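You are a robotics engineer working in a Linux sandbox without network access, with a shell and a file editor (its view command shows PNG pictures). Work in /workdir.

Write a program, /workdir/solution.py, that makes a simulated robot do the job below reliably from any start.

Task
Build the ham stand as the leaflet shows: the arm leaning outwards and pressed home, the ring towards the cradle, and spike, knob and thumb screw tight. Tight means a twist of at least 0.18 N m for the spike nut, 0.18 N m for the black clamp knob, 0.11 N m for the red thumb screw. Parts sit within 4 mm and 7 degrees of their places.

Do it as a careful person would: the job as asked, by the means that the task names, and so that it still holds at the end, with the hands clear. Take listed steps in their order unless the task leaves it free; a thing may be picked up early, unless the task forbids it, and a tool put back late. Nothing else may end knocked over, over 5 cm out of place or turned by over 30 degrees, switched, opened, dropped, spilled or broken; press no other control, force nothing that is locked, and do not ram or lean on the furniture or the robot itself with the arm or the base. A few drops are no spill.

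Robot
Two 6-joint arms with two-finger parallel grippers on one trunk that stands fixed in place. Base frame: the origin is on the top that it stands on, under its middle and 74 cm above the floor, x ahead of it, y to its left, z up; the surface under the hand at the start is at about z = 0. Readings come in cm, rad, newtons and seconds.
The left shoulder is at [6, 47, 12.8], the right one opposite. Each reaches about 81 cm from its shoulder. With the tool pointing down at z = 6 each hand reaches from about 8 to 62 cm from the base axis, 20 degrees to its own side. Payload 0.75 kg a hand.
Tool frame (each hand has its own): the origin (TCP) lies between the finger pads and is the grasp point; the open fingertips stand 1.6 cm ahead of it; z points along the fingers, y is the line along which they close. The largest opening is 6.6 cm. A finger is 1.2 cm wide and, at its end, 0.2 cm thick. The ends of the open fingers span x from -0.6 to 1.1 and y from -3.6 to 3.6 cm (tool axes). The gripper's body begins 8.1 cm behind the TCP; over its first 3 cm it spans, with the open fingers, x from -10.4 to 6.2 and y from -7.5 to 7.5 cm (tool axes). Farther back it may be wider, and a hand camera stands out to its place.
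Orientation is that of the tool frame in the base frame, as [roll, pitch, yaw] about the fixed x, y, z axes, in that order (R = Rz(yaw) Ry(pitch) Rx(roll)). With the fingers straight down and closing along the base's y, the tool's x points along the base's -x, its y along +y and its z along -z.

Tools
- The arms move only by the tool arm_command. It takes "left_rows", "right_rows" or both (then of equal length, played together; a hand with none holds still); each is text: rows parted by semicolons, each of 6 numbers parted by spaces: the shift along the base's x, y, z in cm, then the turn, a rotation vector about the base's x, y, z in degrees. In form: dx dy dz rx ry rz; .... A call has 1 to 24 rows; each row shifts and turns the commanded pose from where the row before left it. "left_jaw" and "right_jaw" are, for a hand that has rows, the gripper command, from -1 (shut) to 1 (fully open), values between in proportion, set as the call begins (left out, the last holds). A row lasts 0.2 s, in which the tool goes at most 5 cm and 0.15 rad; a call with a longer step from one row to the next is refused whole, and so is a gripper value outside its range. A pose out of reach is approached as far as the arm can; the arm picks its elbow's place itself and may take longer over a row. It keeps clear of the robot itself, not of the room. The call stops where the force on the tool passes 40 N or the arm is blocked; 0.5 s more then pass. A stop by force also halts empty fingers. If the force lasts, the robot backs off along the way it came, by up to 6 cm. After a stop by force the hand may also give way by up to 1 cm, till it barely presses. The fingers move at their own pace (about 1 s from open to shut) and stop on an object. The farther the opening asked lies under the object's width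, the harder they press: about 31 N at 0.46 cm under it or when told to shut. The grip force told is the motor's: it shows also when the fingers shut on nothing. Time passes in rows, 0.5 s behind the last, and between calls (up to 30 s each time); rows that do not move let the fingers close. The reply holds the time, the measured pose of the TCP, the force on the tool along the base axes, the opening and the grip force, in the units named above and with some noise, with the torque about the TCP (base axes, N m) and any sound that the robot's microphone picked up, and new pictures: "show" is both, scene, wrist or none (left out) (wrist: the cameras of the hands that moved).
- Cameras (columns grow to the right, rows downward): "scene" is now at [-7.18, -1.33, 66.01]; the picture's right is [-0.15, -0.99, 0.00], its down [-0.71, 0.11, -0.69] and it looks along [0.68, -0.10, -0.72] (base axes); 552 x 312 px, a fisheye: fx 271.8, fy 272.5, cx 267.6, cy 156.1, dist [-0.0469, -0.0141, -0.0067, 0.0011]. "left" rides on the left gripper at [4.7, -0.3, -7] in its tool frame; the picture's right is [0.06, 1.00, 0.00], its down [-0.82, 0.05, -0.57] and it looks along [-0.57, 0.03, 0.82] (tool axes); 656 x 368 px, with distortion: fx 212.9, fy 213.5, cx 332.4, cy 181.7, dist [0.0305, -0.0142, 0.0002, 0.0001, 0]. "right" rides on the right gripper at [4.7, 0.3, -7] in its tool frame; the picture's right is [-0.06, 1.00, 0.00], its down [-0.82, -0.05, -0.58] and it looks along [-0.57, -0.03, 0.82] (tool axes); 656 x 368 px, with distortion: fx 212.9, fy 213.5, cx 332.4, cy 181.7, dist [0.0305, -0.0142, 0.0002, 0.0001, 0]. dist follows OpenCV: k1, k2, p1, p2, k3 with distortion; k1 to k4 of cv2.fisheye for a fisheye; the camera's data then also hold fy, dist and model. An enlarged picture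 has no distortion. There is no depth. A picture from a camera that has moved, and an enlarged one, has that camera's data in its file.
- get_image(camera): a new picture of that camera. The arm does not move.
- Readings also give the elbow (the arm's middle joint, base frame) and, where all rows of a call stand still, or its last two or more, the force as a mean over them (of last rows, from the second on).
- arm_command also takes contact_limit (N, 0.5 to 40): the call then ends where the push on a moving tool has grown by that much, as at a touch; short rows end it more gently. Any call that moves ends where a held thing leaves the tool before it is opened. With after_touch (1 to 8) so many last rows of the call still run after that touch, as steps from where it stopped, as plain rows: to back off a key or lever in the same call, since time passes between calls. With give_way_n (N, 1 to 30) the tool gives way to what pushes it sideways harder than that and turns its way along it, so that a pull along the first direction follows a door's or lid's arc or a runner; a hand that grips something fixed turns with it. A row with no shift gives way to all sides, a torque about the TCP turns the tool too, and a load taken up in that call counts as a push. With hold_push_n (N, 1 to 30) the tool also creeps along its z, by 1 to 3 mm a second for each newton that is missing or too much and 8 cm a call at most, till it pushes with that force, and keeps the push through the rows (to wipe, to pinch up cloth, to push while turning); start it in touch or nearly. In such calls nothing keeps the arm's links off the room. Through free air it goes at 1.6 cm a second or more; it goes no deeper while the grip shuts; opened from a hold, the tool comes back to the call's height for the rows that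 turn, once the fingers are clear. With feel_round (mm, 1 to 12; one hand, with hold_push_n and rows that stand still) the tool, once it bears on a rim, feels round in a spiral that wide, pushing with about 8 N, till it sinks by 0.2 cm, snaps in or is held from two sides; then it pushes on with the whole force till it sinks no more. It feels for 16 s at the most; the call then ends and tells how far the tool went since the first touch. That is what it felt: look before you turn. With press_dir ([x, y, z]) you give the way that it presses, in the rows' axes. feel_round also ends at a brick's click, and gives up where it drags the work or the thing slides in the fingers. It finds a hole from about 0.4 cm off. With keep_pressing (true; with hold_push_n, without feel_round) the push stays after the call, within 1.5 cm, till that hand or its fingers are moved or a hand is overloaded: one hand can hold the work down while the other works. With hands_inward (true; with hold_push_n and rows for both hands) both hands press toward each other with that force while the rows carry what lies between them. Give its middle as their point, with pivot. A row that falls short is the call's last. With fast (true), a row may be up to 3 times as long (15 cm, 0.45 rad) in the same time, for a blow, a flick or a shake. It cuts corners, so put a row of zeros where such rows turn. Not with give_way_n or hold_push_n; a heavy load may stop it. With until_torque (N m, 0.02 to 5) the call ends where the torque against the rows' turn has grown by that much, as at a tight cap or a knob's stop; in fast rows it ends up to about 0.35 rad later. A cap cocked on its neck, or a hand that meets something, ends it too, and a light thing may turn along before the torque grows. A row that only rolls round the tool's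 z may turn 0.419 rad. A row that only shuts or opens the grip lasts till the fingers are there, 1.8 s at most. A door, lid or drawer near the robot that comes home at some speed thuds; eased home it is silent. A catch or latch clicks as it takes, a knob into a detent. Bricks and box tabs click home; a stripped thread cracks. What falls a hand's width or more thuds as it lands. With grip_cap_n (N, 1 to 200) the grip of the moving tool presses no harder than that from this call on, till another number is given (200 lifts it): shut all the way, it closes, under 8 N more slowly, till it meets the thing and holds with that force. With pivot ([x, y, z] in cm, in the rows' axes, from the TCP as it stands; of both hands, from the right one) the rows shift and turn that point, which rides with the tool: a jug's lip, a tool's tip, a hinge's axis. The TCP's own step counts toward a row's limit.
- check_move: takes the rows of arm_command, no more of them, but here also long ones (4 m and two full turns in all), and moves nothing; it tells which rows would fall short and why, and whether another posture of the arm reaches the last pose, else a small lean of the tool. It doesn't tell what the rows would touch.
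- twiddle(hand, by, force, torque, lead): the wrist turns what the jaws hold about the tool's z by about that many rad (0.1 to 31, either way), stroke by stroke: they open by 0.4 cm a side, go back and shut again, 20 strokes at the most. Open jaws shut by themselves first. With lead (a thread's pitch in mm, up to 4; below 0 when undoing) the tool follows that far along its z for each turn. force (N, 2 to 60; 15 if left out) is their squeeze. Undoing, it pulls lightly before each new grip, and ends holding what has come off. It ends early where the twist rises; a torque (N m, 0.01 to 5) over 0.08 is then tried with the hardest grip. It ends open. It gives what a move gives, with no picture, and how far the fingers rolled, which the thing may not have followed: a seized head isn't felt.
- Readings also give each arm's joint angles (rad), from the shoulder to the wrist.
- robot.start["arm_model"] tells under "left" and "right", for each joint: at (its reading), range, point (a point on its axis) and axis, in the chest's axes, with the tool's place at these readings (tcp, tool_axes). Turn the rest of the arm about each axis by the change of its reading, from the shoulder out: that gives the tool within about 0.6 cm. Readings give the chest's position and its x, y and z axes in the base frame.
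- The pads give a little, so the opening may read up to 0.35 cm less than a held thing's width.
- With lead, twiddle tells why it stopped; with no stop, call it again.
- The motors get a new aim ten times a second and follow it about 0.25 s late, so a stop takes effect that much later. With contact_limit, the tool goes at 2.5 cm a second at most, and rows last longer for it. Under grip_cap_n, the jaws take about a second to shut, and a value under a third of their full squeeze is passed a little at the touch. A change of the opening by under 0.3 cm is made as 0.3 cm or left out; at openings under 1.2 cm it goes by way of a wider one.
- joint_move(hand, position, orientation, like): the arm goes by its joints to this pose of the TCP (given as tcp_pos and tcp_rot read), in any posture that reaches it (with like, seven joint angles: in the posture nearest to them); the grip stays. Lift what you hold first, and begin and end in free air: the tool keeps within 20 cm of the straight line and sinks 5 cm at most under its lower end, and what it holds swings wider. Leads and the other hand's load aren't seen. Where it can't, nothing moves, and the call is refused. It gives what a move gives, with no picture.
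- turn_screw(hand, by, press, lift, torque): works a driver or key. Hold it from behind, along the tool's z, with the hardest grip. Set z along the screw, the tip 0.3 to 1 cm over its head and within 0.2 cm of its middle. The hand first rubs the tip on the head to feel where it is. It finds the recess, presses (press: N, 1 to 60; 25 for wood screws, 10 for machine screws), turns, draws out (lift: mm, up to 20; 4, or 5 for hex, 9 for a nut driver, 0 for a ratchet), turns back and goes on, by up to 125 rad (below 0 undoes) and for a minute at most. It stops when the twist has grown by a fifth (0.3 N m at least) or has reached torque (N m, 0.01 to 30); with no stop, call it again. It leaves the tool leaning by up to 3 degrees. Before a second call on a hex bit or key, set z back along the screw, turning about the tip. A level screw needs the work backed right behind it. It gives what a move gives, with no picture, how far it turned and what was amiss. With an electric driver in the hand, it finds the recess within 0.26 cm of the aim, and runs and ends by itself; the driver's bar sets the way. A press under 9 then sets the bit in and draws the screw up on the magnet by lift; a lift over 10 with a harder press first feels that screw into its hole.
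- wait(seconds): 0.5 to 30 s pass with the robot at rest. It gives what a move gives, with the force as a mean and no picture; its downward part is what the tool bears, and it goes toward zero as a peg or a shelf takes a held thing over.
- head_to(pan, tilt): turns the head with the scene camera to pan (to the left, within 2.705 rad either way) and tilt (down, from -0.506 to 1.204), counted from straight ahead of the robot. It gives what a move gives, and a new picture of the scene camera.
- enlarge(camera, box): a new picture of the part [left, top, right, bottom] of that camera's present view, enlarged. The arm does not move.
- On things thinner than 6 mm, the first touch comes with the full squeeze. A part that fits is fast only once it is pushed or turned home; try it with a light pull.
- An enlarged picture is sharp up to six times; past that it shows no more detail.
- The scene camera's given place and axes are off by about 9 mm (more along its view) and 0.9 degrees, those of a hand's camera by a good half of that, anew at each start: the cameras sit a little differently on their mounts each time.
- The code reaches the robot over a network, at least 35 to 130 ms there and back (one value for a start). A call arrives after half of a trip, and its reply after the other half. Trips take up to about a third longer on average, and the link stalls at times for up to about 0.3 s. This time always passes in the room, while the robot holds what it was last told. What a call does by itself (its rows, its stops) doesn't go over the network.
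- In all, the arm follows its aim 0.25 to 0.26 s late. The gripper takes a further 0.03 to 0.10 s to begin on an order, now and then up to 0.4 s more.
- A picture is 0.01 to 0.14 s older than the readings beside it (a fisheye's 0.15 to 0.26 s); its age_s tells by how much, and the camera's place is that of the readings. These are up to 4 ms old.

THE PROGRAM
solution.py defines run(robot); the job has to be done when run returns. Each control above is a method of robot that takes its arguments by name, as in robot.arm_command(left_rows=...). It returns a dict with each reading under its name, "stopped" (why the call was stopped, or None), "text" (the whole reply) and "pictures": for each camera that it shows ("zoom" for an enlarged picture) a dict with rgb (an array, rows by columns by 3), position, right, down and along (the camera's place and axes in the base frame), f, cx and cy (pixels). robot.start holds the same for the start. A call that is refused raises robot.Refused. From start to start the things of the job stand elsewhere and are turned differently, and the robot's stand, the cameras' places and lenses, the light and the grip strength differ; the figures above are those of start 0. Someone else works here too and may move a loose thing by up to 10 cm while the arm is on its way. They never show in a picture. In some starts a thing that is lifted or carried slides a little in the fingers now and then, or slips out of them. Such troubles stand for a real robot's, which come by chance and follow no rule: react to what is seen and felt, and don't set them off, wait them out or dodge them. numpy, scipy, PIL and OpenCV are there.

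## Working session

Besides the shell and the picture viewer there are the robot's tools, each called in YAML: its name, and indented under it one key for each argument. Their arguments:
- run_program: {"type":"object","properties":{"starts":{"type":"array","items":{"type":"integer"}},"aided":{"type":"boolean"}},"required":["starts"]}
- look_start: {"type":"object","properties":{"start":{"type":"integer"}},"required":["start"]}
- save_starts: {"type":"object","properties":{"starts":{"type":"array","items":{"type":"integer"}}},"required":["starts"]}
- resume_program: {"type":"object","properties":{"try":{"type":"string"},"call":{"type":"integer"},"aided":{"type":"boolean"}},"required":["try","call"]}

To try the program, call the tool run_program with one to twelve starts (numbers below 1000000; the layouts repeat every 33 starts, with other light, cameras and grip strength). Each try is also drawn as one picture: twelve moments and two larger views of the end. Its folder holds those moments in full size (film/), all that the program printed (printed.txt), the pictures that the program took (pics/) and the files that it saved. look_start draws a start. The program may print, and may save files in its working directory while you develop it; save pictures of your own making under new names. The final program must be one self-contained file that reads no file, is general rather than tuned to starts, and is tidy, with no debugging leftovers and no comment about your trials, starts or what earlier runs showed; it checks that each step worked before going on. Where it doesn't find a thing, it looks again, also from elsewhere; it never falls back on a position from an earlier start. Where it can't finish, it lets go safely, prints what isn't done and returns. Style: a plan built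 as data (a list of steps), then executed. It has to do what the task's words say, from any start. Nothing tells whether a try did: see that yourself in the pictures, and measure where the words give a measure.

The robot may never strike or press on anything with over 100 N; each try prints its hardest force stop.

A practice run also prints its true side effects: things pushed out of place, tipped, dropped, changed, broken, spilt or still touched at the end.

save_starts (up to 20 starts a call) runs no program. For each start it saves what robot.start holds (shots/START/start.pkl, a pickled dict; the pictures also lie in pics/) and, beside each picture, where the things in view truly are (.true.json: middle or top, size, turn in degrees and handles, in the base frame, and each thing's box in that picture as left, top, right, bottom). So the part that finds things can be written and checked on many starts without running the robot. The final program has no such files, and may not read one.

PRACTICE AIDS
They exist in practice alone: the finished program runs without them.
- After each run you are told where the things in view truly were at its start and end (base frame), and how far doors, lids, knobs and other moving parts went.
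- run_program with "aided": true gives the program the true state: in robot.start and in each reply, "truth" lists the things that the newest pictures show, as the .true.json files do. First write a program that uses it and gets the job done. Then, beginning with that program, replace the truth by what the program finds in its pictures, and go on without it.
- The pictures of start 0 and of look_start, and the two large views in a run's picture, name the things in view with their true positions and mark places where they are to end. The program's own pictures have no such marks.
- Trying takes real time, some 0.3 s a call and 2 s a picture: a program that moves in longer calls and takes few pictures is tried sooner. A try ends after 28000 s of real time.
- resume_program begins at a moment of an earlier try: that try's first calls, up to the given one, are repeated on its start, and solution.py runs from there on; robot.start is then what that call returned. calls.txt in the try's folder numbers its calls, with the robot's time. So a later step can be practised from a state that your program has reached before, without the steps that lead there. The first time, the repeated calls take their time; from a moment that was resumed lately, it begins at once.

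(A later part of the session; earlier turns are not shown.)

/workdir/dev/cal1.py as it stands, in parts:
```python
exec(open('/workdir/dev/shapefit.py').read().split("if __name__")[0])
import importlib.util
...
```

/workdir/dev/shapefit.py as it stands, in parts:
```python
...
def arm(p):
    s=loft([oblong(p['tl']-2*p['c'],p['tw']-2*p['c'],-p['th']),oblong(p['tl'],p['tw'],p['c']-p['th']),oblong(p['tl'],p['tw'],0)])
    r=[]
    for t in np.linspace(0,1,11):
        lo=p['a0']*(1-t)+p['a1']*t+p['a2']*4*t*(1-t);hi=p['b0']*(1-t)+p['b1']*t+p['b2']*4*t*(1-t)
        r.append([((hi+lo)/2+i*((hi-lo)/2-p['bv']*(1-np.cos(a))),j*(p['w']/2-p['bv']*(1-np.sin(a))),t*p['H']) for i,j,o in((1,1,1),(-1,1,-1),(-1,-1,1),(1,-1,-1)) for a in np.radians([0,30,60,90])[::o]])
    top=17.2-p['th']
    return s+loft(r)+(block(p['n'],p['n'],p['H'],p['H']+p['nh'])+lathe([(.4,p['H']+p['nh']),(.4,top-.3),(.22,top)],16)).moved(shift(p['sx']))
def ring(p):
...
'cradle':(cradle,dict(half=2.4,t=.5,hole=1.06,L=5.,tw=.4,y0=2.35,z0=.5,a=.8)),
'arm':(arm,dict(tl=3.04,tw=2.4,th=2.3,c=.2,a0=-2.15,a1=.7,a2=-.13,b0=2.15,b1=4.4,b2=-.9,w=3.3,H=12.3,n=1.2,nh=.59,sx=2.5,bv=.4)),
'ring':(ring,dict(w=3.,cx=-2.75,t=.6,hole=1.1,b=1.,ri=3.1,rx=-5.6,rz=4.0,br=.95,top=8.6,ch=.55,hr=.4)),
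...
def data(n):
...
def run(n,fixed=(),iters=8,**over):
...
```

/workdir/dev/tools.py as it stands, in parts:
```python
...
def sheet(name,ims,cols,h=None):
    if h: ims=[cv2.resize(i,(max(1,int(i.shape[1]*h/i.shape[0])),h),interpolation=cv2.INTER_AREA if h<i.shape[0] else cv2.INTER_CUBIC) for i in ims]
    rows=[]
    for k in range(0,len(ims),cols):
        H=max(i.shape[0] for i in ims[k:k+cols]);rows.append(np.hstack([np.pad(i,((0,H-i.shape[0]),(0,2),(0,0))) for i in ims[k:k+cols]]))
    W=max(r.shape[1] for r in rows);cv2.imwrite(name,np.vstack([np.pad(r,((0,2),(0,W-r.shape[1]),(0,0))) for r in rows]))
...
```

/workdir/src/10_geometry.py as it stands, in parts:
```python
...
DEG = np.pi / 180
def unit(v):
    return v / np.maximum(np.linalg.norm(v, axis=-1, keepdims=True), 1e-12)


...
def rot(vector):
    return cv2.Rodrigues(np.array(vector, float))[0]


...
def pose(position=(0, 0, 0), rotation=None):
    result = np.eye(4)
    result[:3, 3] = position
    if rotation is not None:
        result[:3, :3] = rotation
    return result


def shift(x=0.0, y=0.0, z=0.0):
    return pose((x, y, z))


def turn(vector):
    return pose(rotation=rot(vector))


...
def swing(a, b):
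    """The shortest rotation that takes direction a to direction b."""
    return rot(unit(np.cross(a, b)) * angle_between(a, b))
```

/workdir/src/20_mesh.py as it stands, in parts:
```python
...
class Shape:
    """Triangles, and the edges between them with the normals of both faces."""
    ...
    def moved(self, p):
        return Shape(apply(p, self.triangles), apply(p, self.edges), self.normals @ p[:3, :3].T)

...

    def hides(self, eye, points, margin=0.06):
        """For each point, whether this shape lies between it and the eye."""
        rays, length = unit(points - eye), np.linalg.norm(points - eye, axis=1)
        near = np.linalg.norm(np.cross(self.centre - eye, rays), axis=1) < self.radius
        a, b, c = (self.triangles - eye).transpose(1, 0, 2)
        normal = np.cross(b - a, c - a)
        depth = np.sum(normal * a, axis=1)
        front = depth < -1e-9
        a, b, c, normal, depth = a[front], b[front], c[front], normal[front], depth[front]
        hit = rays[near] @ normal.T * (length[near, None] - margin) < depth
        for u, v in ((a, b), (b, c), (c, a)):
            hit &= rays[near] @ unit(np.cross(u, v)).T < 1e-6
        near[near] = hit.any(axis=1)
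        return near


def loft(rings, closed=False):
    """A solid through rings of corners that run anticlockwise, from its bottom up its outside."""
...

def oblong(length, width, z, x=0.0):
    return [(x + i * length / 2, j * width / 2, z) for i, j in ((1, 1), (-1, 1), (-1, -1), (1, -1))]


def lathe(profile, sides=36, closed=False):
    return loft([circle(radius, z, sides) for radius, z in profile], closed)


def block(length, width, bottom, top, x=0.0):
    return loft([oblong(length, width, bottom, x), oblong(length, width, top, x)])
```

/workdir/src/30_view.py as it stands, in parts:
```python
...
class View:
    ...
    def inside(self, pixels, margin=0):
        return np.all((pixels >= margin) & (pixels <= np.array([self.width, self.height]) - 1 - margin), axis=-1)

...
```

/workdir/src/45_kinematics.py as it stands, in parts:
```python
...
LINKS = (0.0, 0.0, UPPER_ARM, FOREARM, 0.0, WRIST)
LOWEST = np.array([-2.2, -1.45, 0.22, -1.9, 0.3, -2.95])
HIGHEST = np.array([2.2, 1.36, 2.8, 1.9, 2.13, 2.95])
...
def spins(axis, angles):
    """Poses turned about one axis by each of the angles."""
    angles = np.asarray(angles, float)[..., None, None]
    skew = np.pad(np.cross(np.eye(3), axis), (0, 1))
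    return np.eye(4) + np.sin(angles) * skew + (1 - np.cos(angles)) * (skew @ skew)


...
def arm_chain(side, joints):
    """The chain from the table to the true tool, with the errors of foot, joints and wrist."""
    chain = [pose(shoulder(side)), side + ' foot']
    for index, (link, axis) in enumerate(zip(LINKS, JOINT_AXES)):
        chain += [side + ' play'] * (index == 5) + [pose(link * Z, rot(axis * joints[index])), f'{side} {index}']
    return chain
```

View /workdir/tmp/a.png

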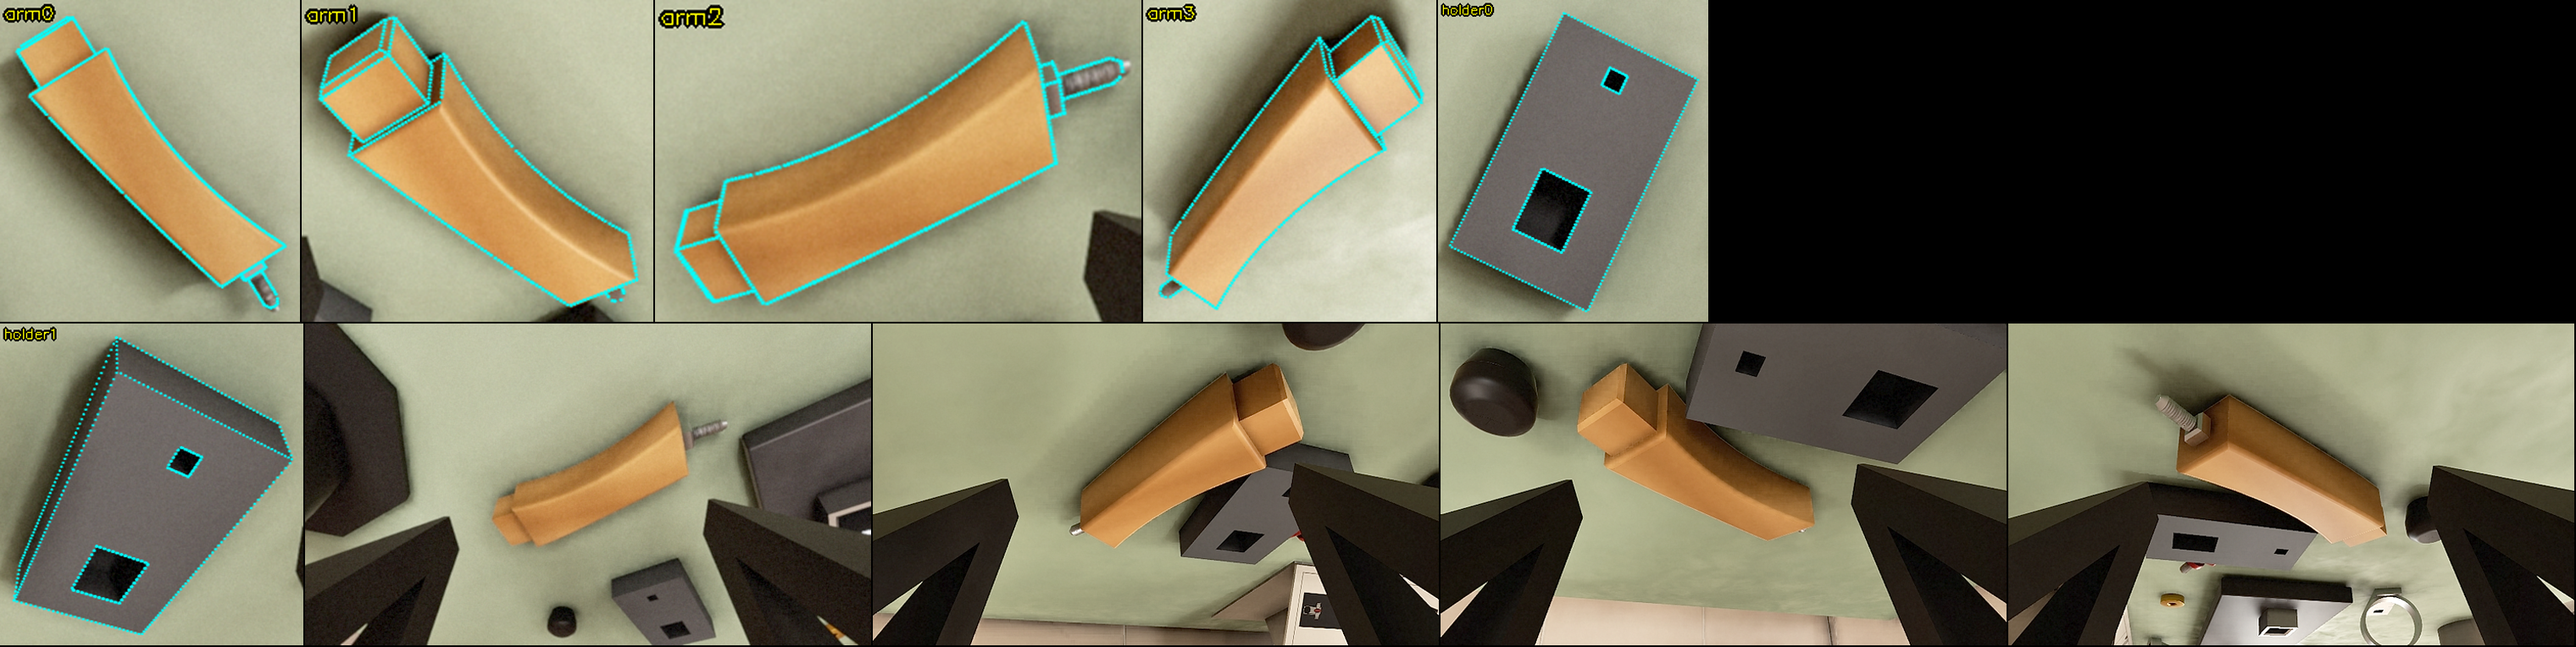

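```bash
cd /workdir && python - <<'E'
s=open('dev/shapefit.py').read()
s=s.replace("r.append([((hi+lo)/2+i*((hi-lo)/2-p['bv']*(1-np.cos(a))),j*(p['w']/2-p['bv']*(1-np.sin(a))),t*p['H']) for i,j,o in((1,1,1),(-1,1,-1),(-1,-1,1),(1,-1,-1)) for a in np.radians([0,30,60,90])[::o]])","r.append(oblong(hi-lo,p['w']*(1-t)+p['w1']*t+p['w2']*4*t*(1-t),t*p['H'],(hi+lo)/2))")
s=s.replace("top=17.2-p['th']","top=p['top']").replace("sx=2.5,bv=.4)","sx=2.5,w1=3.1,w2=0.01,top=15.1,sr=.4,tip=.22)").replace("lathe([(.4,p['H']+p['nh']),(.4,top-.3),(.22,top)],16)","lathe([(p['sr'],p['H']+p['nh']),(p['sr'],top-.22),(p['tip'],top)],16)")
open('dev/shapefit.py','w').write(s)
E
cat > /tmp/f.py <<'E'
exec(open('/workdir/dev/shapefit.py').read().split("if __name__")[0])
a=run('arm',fixed=('tl','tw'),tl=3.,tw=2.4)
d=run('dish');r=run('ring');c=run('cradle')
raw=lambda n:[(255*(v.rgb[...,::-1]/255.)**.7).astype('uint8') for v,t,f in data(n)]
sheet('tmp/a.png',d[:4]+raw('dish')[:1]+r[:1]+r[3:7],5,380)
E
python /tmp/f.py
```

```text
arm {'tl': 3.0, 'tw': 2.4, 'th': 2.277, 'c': 0.206, 'a0': -2.093, 'a1': 0.717, 'a2': -0.128, 'b0': 2.072, 'b1': 4.309, 'b2': -0.925, 'w': 3.054, 'H': 12.207, 'n': 1.193, 'nh': 0.585, 'sx': 2.481, 'w1': 3.033, 'w2': -0.018, 'top': 14.851, 'sr': 0.381, 'tip': 0.006} [0.81 0.82 0.78 0.75 0.85 0.79 0.82 0.88]
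dish {'h': 2.066, 'ri': 5.129, 'rj': 4.853, 'r0': 5.217, 't': 0.535, 'r': 0.786} [0.68 0.69 0.52 0.48]
ring {'w': 3.208, 'cx': -2.55, 't': 0.611, 'hole': 1.265, 'b': 0.905, 'ri': 3.099, 'rx': -5.504, 'rz': 3.923, 'br': 0.945, 'top': 8.407, 'ch': 0.595, 'hr': 0.447} [0.68 0.72 0.79 0.8  0.74 0.83 0.77 0.79]
cradle {'half': 2.816, 't': 0.802, 'hole': 1.074, 'L': 4.663, 'tw': 0.407, 'y0': 2.818, 'z0': 0.783, 'a': 0.841} [0.84 0.79 0.85 0.71 0.75 0.71 0.76 0.78 0.8  0.7 ]
```

View /workdir/tmp/a.png

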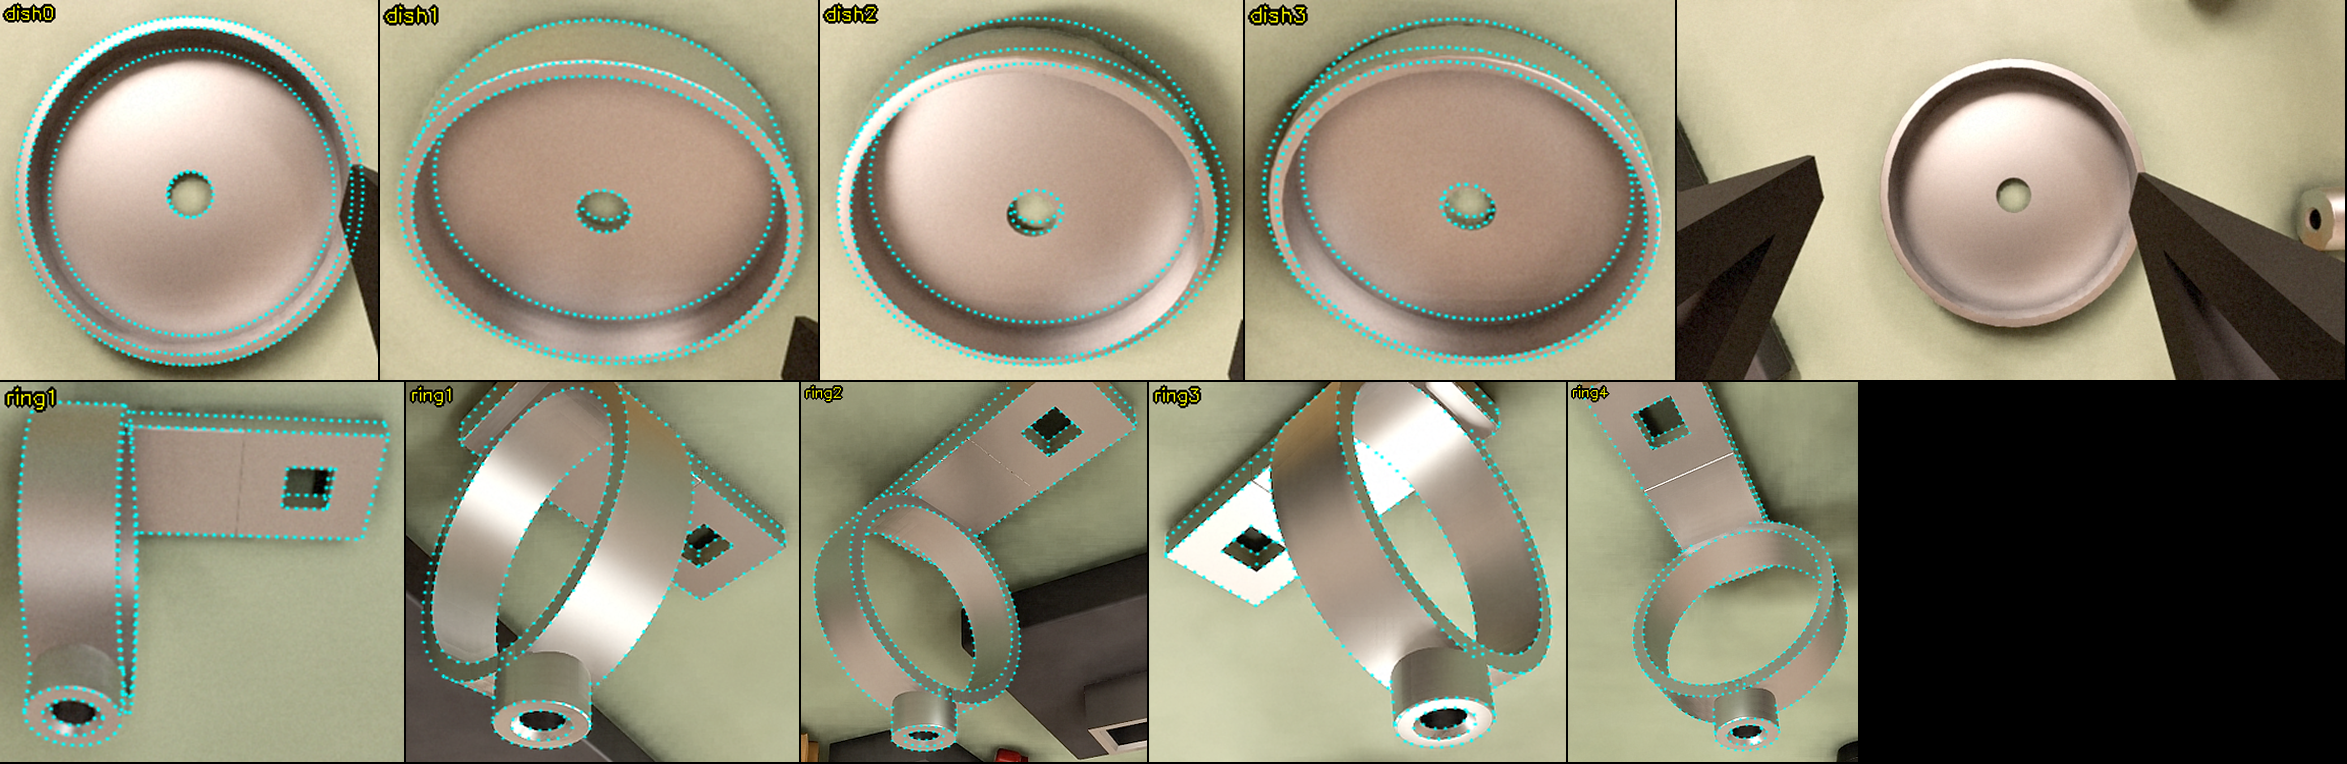

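```bash
cd /workdir && python - <<'E'
s=open('src/20_mesh.py').read()
s=s.replace('''    def hides(self''','''    def cloud(self, spacing):
        """Points all over the surface, about this far apart."""
        points = []
        for a, b, c in self.triangles:
            count = int(max(np.linalg.norm([b - a, c - a, c - b], axis=1)) / spacing * 1.5) + 1
            u, v = np.array([(i, j) for i in range(count + 1) for j in range(count + 1 - i)]).T / count
            points.append(a + np.outer(u, b - a) + np.outer(v, c - a))
        points = np.vstack([self.points] + points)
        return points[np.unique(np.round(points / spacing), axis=0, return_index=True)[1]]

    def hides(self''')
s=s.replace('''def oblong(length, width, z, x=0.0):
    return [(x + i * length / 2, j * width / 2, z) for''','''def oblong(length, width, z, x=0.0, y=0.0):
    return [(x + i * length / 2, y + j * width / 2, z) for''')
s+='''

def wire(lines):
    """Bare edges, which show from every side."""
    lines = np.array(lines, float)
    return Shape(np.zeros((0, 3, 3)), lines, np.tile([[X, -X]], (len(lines), 1, 1)))


def loop(corners):
    return wire(np.stack([corners, np.roll(corners, -1, 0)], axis=1))


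# A box is a pose, three half sizes and the radius of its upright edges. Boxes stand in for obstacles.

def box(length, width, bottom, top, x=0.0, frame=np.eye(4)):
    return frame @ shift(x, 0, (bottom + top) / 2), np.array([length, width, top - bottom]) / 2, 0.0


def drum(radius, bottom, top, x=0.0, frame=np.eye(4)):
    return box(2 * radius, 2 * radius, bottom, top, x, frame)[:2] + (radius,)


def distances(boxes, points):
    """From each box to each point; below zero inside."""
    places, halves, radii = (np.array(column) for column in zip(*boxes))
    local = np.abs((points - places[:, None, :3, 3]) @ places[:, :3, :3]) - halves[:, None]
    flat = local[..., :2] + radii[:, None, None]
    side = np.linalg.norm(np.maximum(flat, 0), axis=2) + np.minimum(flat.max(axis=2), 0) - radii[:, None]
    return (np.hypot(np.maximum(side, 0), np.maximum(local[..., 2], 0))
            + np.minimum(np.maximum(side, local[..., 2]), 0))
'''
open('src/20_mesh.py','w').write(s)
s=open('src/45_kinematics.py').read()
s=s.replace("[pose(link * Z, rot(axis * joints[index])), f'{side} {index}']","[shift(z=link) @ spins(axis, joints[..., index]), f'{side} {index}']")
s=s.replace("chain += [side + ' play'] * (index == 5) + [","chain += [side + ' play'] * (index == 5)\n        chain += [")
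s=s.replace("LOWEST = np.array([-2.2, -1.45, 0.22,","LOWEST = np.array([-2.2, -1.45, 0.33,")
s+='''

# The hand in its tool frame. A finger's sections: z, far x, near x, inner y, outer y (from the pad).
WIDEST, TIP, PAD_X = 6.6, 1.6, 0.32
FINGER = ((-8.1, -2.6, 1.4, 0.9, 4.2), (-4.0, -2.25, 2.3, 0.55, 3.3), (TIP, -0.18, 0.83, 0.0, 0.18))
PALM = loft([oblong(9, 8, -24), oblong(16.8, 15, -15, -2.0), oblong(16.8, 15, -11, -2.0), oblong(10.6, 15, -8.1, 0.9)])
CAMERA = block(3.0, 4.4, -8.1, -7.6, 4.9)
FINGER_LINES = np.array([
    [(0.83, 0.0, 1.57), (-0.18, 0.0, 1.57)], [(0.83, 0.0, 1.57), (0.83, 0.18, 1.57)],
    [(-0.18, 0.0, 1.57), (-2.5, 0.647, -4.83)], [(0.83, 0.0, 1.57), (1.708, 0.57, -3.23)],
    [(0.83, 0.176, 1.57), (1.486, 1.961, -2.03)], [(2.243, 1.1, -4.13), (2.307, 2.0, -4.13)]])


def finger_edges(opening):
    lines = FINGER_LINES + Y * opening / 2
    return wire(np.r_[lines, lines * [1, -1, 1]])


def finger(sign):
    return loft([oblong(near - far, outer - inner, z, (near + far) / 2, sign * (outer + inner) / 2)
                 for z, far, near, inner, outer in FINGER])


FINGERS = {sign: finger(sign) for sign in (1, -1)}
FINGER_CLOUDS = {sign: shape.cloud(0.7) for sign, shape in FINGERS.items()}
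PALM_CLOUD = (PALM + CAMERA).cloud(1.8)


def hand_cloud(opening):
    return np.vstack([PALM_CLOUD] + [cloud + Y * sign * opening / 2 for sign, cloud in FINGER_CLOUDS.items()])


def hand_corners(opening):
    return np.unique(np.vstack([PALM.points, CAMERA.points]
                               + [shape.points + Y * sign * opening / 2 for sign, shape in FINGERS.items()]), axis=0)
'''
open('src/45_kinematics.py','w').write(s)
E
cat > src/50_parts.py <<'E'


# ---------------------------------------------------------------- the kit

@dataclass
class Grasp:
    tool: np.ndarray    # in the part's frame
    width: float
    cost: float
    square: bool        # the tool's z lies on the part's axis

    @property
    def opening(self):
        return min(WIDEST, self.width + 1.5)


def pinches(point, across, width, tilts, bites, cost=0.0, down=-Z):
    """Grasps that close along across on a point, which lies a bite behind the fingertips.

    They come along down, turned about the closing line by each tilt (in degrees)."""
    across, result = unit(np.array(across, float)), []
    for sign, tilt, bite in product((1, -1), tilts, bites):
        along = rot(across * tilt * DEG) @ down
        axes = np.c_[np.cross(sign * across, along), sign * across, along]
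        square = bool(along @ Z < -0.999 and np.hypot(*point[:2]) < 0.01)
        tool = pose(point + axes @ [0 if square else -PAD_X, 0, bite - TIP], axes)
        result.append(Grasp(tool, width, cost + 2 * (max(bites) - bite), square))
    return result


@dataclass
class Kind:
    shape: Shape
    boxes: list
    colour: str
    rests: tuple = (Z,)     # the part's directions that may point up when it lies on the table
    turns: int = 1          # in how many turns about its z it looks the same
    grasps: list = field(default_factory=list)

    def __post_init__(self):
        self.cloud = self.shape.cloud(0.7)
        self.round = self.turns > 4

    def rest(self, up, position=(0, 0), yaw=0.0):
        """Its pose on the table, with its middle over the position."""
        axes = rot(Z * yaw) @ (rot(X * np.pi) if up @ Z < -0.999 else swing(up, Z))
        middle = axes @ self.shape.centre
        return pose(np.r_[position - middle[:2], -(self.shape.points @ axes[2]).min()], axes)


def leaning(degrees):
    """The direction that points up when a part has rolled this far about its x."""
    return rot(-X * degrees * DEG) @ Z


def stud(neck, bottom, shoulder, top):
    return block(neck, neck, bottom, shoulder) + lathe([(0.385, shoulder), (0.385, top - 0.21), (0.22, top)], 20)


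def bored(radius, height, bore, chamfer):
    return lathe([(radius, 0), (radius, height), (bore + chamfer, height), (bore, height - chamfer), (bore, 0)],
                 closed=True)


def plate(length, width, thickness, hole, x=0.0):
    return loft([oblong(length, width, 0, x), oblong(length, width, thickness, x),
                 oblong(hole, hole, thickness), oblong(hole, hole, 0)], closed=True)


def arm_section(share):
    """The wooden arm's length, width, height and middle, this share of the way up."""
    bow = 4 * share * (1 - share)
    back, front = -2.09 + 2.81 * share - 0.128 * bow, 2.07 + 2.24 * share - 0.925 * bow
    return front - back, 3.04, ARM_TOP * share, (front + back) / 2


def wing_head(length, width, z, corner=0.14):
    return [(i * (length / 2 - a), j * (width / 2 - b), z)
            for i, j, order in ((1, 1, 1), (-1, 1, -1), (-1, -1, 1), (1, -1, -1))
            for a, b in [(0, corner), (corner, 0)][::order]]


STUD_X, SOCKET_X, PLATE_TOP, SHANK_TOP, STUD_TOP, SOCKET_TOP = -11.0, 13.5, 1.9, 4.92, 6.5, 4.15
ARM_X, ARM_TOP, NECK_TOP, ARM_STUD_TOP, TENON = 2.48, 12.2, 12.79, 14.85, 2.28
BOSS_X, BOSS_TOP, SCREW_SHAFT, HOLDER_TOP = -5.5, 8.41, 1.87, 2.4
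DISH_RADIUS, DISH_FLOOR = 5.1, 0.4
WING = shift(0, 2.818, 0.783) @ turn(X * 0.841) @ shift(y=2.33)
WINGS = (WING, turn(Z * np.pi) @ WING)
BAND = shift(BOSS_X, 0, 3.92) @ turn(Y * np.pi / 2)
AROUND, NEAR_TOP = range(-180, 180, 10), range(-30, 31, 10)

KINDS = {
    'base': Kind(
        block(38, 15, 0, PLATE_TOP) + stud(1.0, PLATE_TOP, SHANK_TOP, STUD_TOP).moved(shift(STUD_X))
        + loft([oblong(4.28, 3.68, PLATE_TOP), oblong(4.28, 3.68, SOCKET_TOP), oblong(3.52, 2.92, SOCKET_TOP),
                oblong(3.08, 2.48, SOCKET_TOP - 0.4), oblong(3.08, 2.48, PLATE_TOP)], closed=True).moved(shift(SOCKET_X)),
        [box(38, 15, 0, PLATE_TOP), drum(0.6, 0, STUD_TOP, STUD_X), box(4.3, 3.7, 0, SOCKET_TOP, SOCKET_X)], 'dark'),
    'holder': Kind(
        block(12, 7, 0, HOLDER_TOP) + loop(oblong(3.11, 2.51, HOLDER_TOP, -2.5)) + loop(oblong(0.92, 0.92, HOLDER_TOP, 4.2)),
        [box(12, 7, 0, HOLDER_TOP)], 'dark'),
    'dish': Kind(
        lathe([(DISH_RADIUS - 0.22, 0), (DISH_RADIUS, 1.9), (DISH_RADIUS - 0.3, 1.9), (DISH_RADIUS - 0.45, 0.75),
               (DISH_RADIUS - 0.58, 0.53), (DISH_RADIUS - 0.8, DISH_FLOOR), (0.75, DISH_FLOOR), (0.75, 0)], 48, True),
        [drum(DISH_RADIUS, 0, 1.9)], 'steel', (Z, -Z), 24,
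        pinches((DISH_RADIUS - 0.2, 0, 1.5), X, 0.3, NEAR_TOP, (0.85, 0.6))),
    'spacer': Kind(
        bored(2.1, 2.0, 0.785, 0.09), [drum(2.1, 0, 2.0)], 'dark', (Z, Y), 24,
        pinches((0, 0, 1.2), X, 4.2, range(-140, 141, 10), (0.8, 0.5))),
    'cradle': Kind(
        sum((block(5, 4.66, -0.41, 0).moved(wing) for wing in WINGS), plate(5, 5.63, 0.8, 1.074)),
        [box(5, 5.7, 0, 0.8)] + [box(5, 4.7, -0.41, 0, frame=wing) for wing in WINGS], 'steel', (Z, X, -Z), 2,
        pinches((0, 0, 0.5), X, 5.0, NEAR_TOP, (0.4, 0.2))),
    'nut': Kind(
        lathe([(0.53, 0), (1.27, 0), (1.27, 1.47), (0.89, 1.47), (0.12, 3.96), (0.001, 3.96), (0.001, 1), (0.4, 1),
               (0.4, 0.13)], 24, True),
        [drum(1.28, 0, 1.47), drum(0.6, 0, 4.0)], 'steel', (Z, Y), 24,
        pinches((0, 0, 0.9), X, 2.5, range(-140, 141, 10), (0.7, 0.4))),
    'arm': Kind(
        loft([oblong(2.59, 1.99, -TENON), oblong(3.0, 2.4, 0.21 - TENON), oblong(3.0, 2.4, 0)])
        + loft([oblong(*arm_section(share)) for share in np.linspace(0, 1, 11)])
        + stud(1.19, ARM_TOP, NECK_TOP, ARM_STUD_TOP).moved(shift(ARM_X)),
        [box(3, 2.4, -TENON, 0), box(4.4, 3.1, 0, 4, 0.1), box(3.9, 3.1, 4, 8.2, 0.75), box(4.4, 3.1, 8.2, ARM_TOP, 2.1),
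         drum(0.6, ARM_TOP, ARM_STUD_TOP, ARM_X)], 'wood', (Y, -Y, unit(X - 0.2 * Z)), 1,
        pinches((0.88, 0, 7.1), (1, 0, -0.235), 3.0, (-130, -110, -90, -70, -45, -40, 40, 45, 70, 90, 110, 130), (1.3,),
                down=unit(-Z - 0.235 * X))
        + pinches((2.2, 0, 11.0), Y, 3.04, (-20, -10, 0, 10, 20), (1.3,))),
    'ring': Kind(
        plate(8.7, 3.21, 0.61, 1.265, -2.55)
        + lathe([(3.5, -0.905), (3.5, 0.905), (3.1, 0.905), (3.1, -0.905)], closed=True).moved(BAND)
        + lathe([(0.945, 7.2), (0.945, BOSS_TOP), (0.595, BOSS_TOP), (0.447, BOSS_TOP - 0.15), (0.447, 7.2)], 24,
                True).moved(shift(BOSS_X)),
        [box(8.7, 3.2, 0, 0.61, -2.55), drum(3.5, -0.91, 0.91, frame=BAND), drum(0.95, 7, BOSS_TOP, BOSS_X)],
        'steel', (Z, X), 1,
        pinches((BOSS_X, 0, 7.6), X, 1.85, NEAR_TOP, (1.2,))),
    'washer': Kind(
        bored(1.35, 0.835, 0.465, 0.085), [drum(1.35, 0, 0.84)], 'brass', (Z, Y), 24,
        pinches((0, 0, 0.5), X, 2.7, range(-140, 141, 10), (0.4, 0.2, 0.0))),
    'knob': Kind(
        lathe([(1.31, 0), (1.56, 0.82), (1.7, 1.3), (1.7, 2.18), (1.58, 2.41), (1.13, 2.77)]),
        [drum(1.7, 0, 2.8)], 'dark', (Z, Y, -Z), 24,
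        pinches((0, 0, 1.75), X, 3.4, AROUND, (0.8,))),
    'screw': Kind(
        loft([wing_head(3.26, 0.85, 2.55), wing_head(3.4, 0.99, 2.69), wing_head(3.4, 0.99, 3.92),
              wing_head(3.26, 0.85, 4.06)])
        + lathe([(0.853, SCREW_SHAFT), (0.853, 2.55)], 24) + lathe([(0.23, 0), (0.39, 0.23), (0.39, SCREW_SHAFT)], 16),
        [box(3.4, 1.0, 2.5, 4.06), drum(0.86, SCREW_SHAFT, 2.6), drum(0.4, 0, 2)], 'red', (leaning(102), -Z), 2,
        pinches((0, 0, 3.3), X, 3.4, AROUND, (0.6, 0.3, 0.1)) + pinches((0, 0, 3.4), Y, 1.0, (0,), (0.7,))),
}
E
sed -i '1,3c from dataclasses import dataclass, field\nfrom itertools import product\n\nimport cv2\nimport numpy as np\nfrom scipy.spatial.transform import Rotation' src/10_geometry.py
python - <<'E'
import time;t=time.time()
exec(open('/workdir/dev/tools.py').read())
print(time.time()-t,len(hand_cloud(3)),{k:(len(v.cloud),len(v.grasps),len(v.shape.triangles)) for k,v in KINDS.items()})
print(KINDS['screw'].rest(leaning(102)),leaning(102),KINDS['arm'].rest(Y))
for s,n in((0,'screw'),(0,'arm'),(0,'nut')):
    P=pickle.load(open(f'tmp/fit_{n}.pkl','rb'))[1];print(n,[p[2,:3].round(2) for p in P])
E
```

```text
0.573505163192749 979 {'base': (2983, 0, 192), 'holder': (530, 0, 16), 'dish': (504, 28, 768), 'spacer': (152, 116, 360), 'cradle': (426, 28, 64), 'nut': (83, 116, 432), 'arm': (443, 34, 248), 'ring': (301, 14, 560), 'washer': (42, 174, 360), 'knob': (94, 72, 432), 'screw': (66, 218, 256)}
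[[ 1.     0.     0.     0.   ]
 [ 0.    -0.208 -0.978  1.986]
 [ 0.     0.978 -0.208  1.365]
 [ 0.     0.     0.     1.   ]] [ 0.     0.978 -0.208] [[ 1.     0.     0.    -1.11 ]
 [ 0.     0.    -1.     6.285]
 [ 0.     1.     0.     1.52 ]
 [ 0.     0.     0.     1.   ]]
screw [array([ 0.07,  0.98, -0.16]), array([ 0.01,  0.97, -0.24]), array([-0.03,  0.98, -0.21]), array([ 0.04,  0.98, -0.19]), array([ 0.07,  1.  , -0.04]), array([ 0.02,  0.97, -0.22])]
arm [array([-0.06,  1.  , -0.04]), array([-0.01,  1.  ,  0.02]), array([-0.03,  1.  ,  0.03]), array([-0.08,  1.  ,  0.01]), array([0.01, 1.  , 0.  ]), array([-0.  ,  1.  ,  0.01]), array([-0.,  1.,  0.]), array([-0.01,  1.  , -0.  ])]
nut [array([-0.01,  1.  ,  0.02]), array([ 0.15,  0.99, -0.01]), array([0.08, 1.  , 0.03]), array([-0.  ,  1.  ,  0.04])]
```

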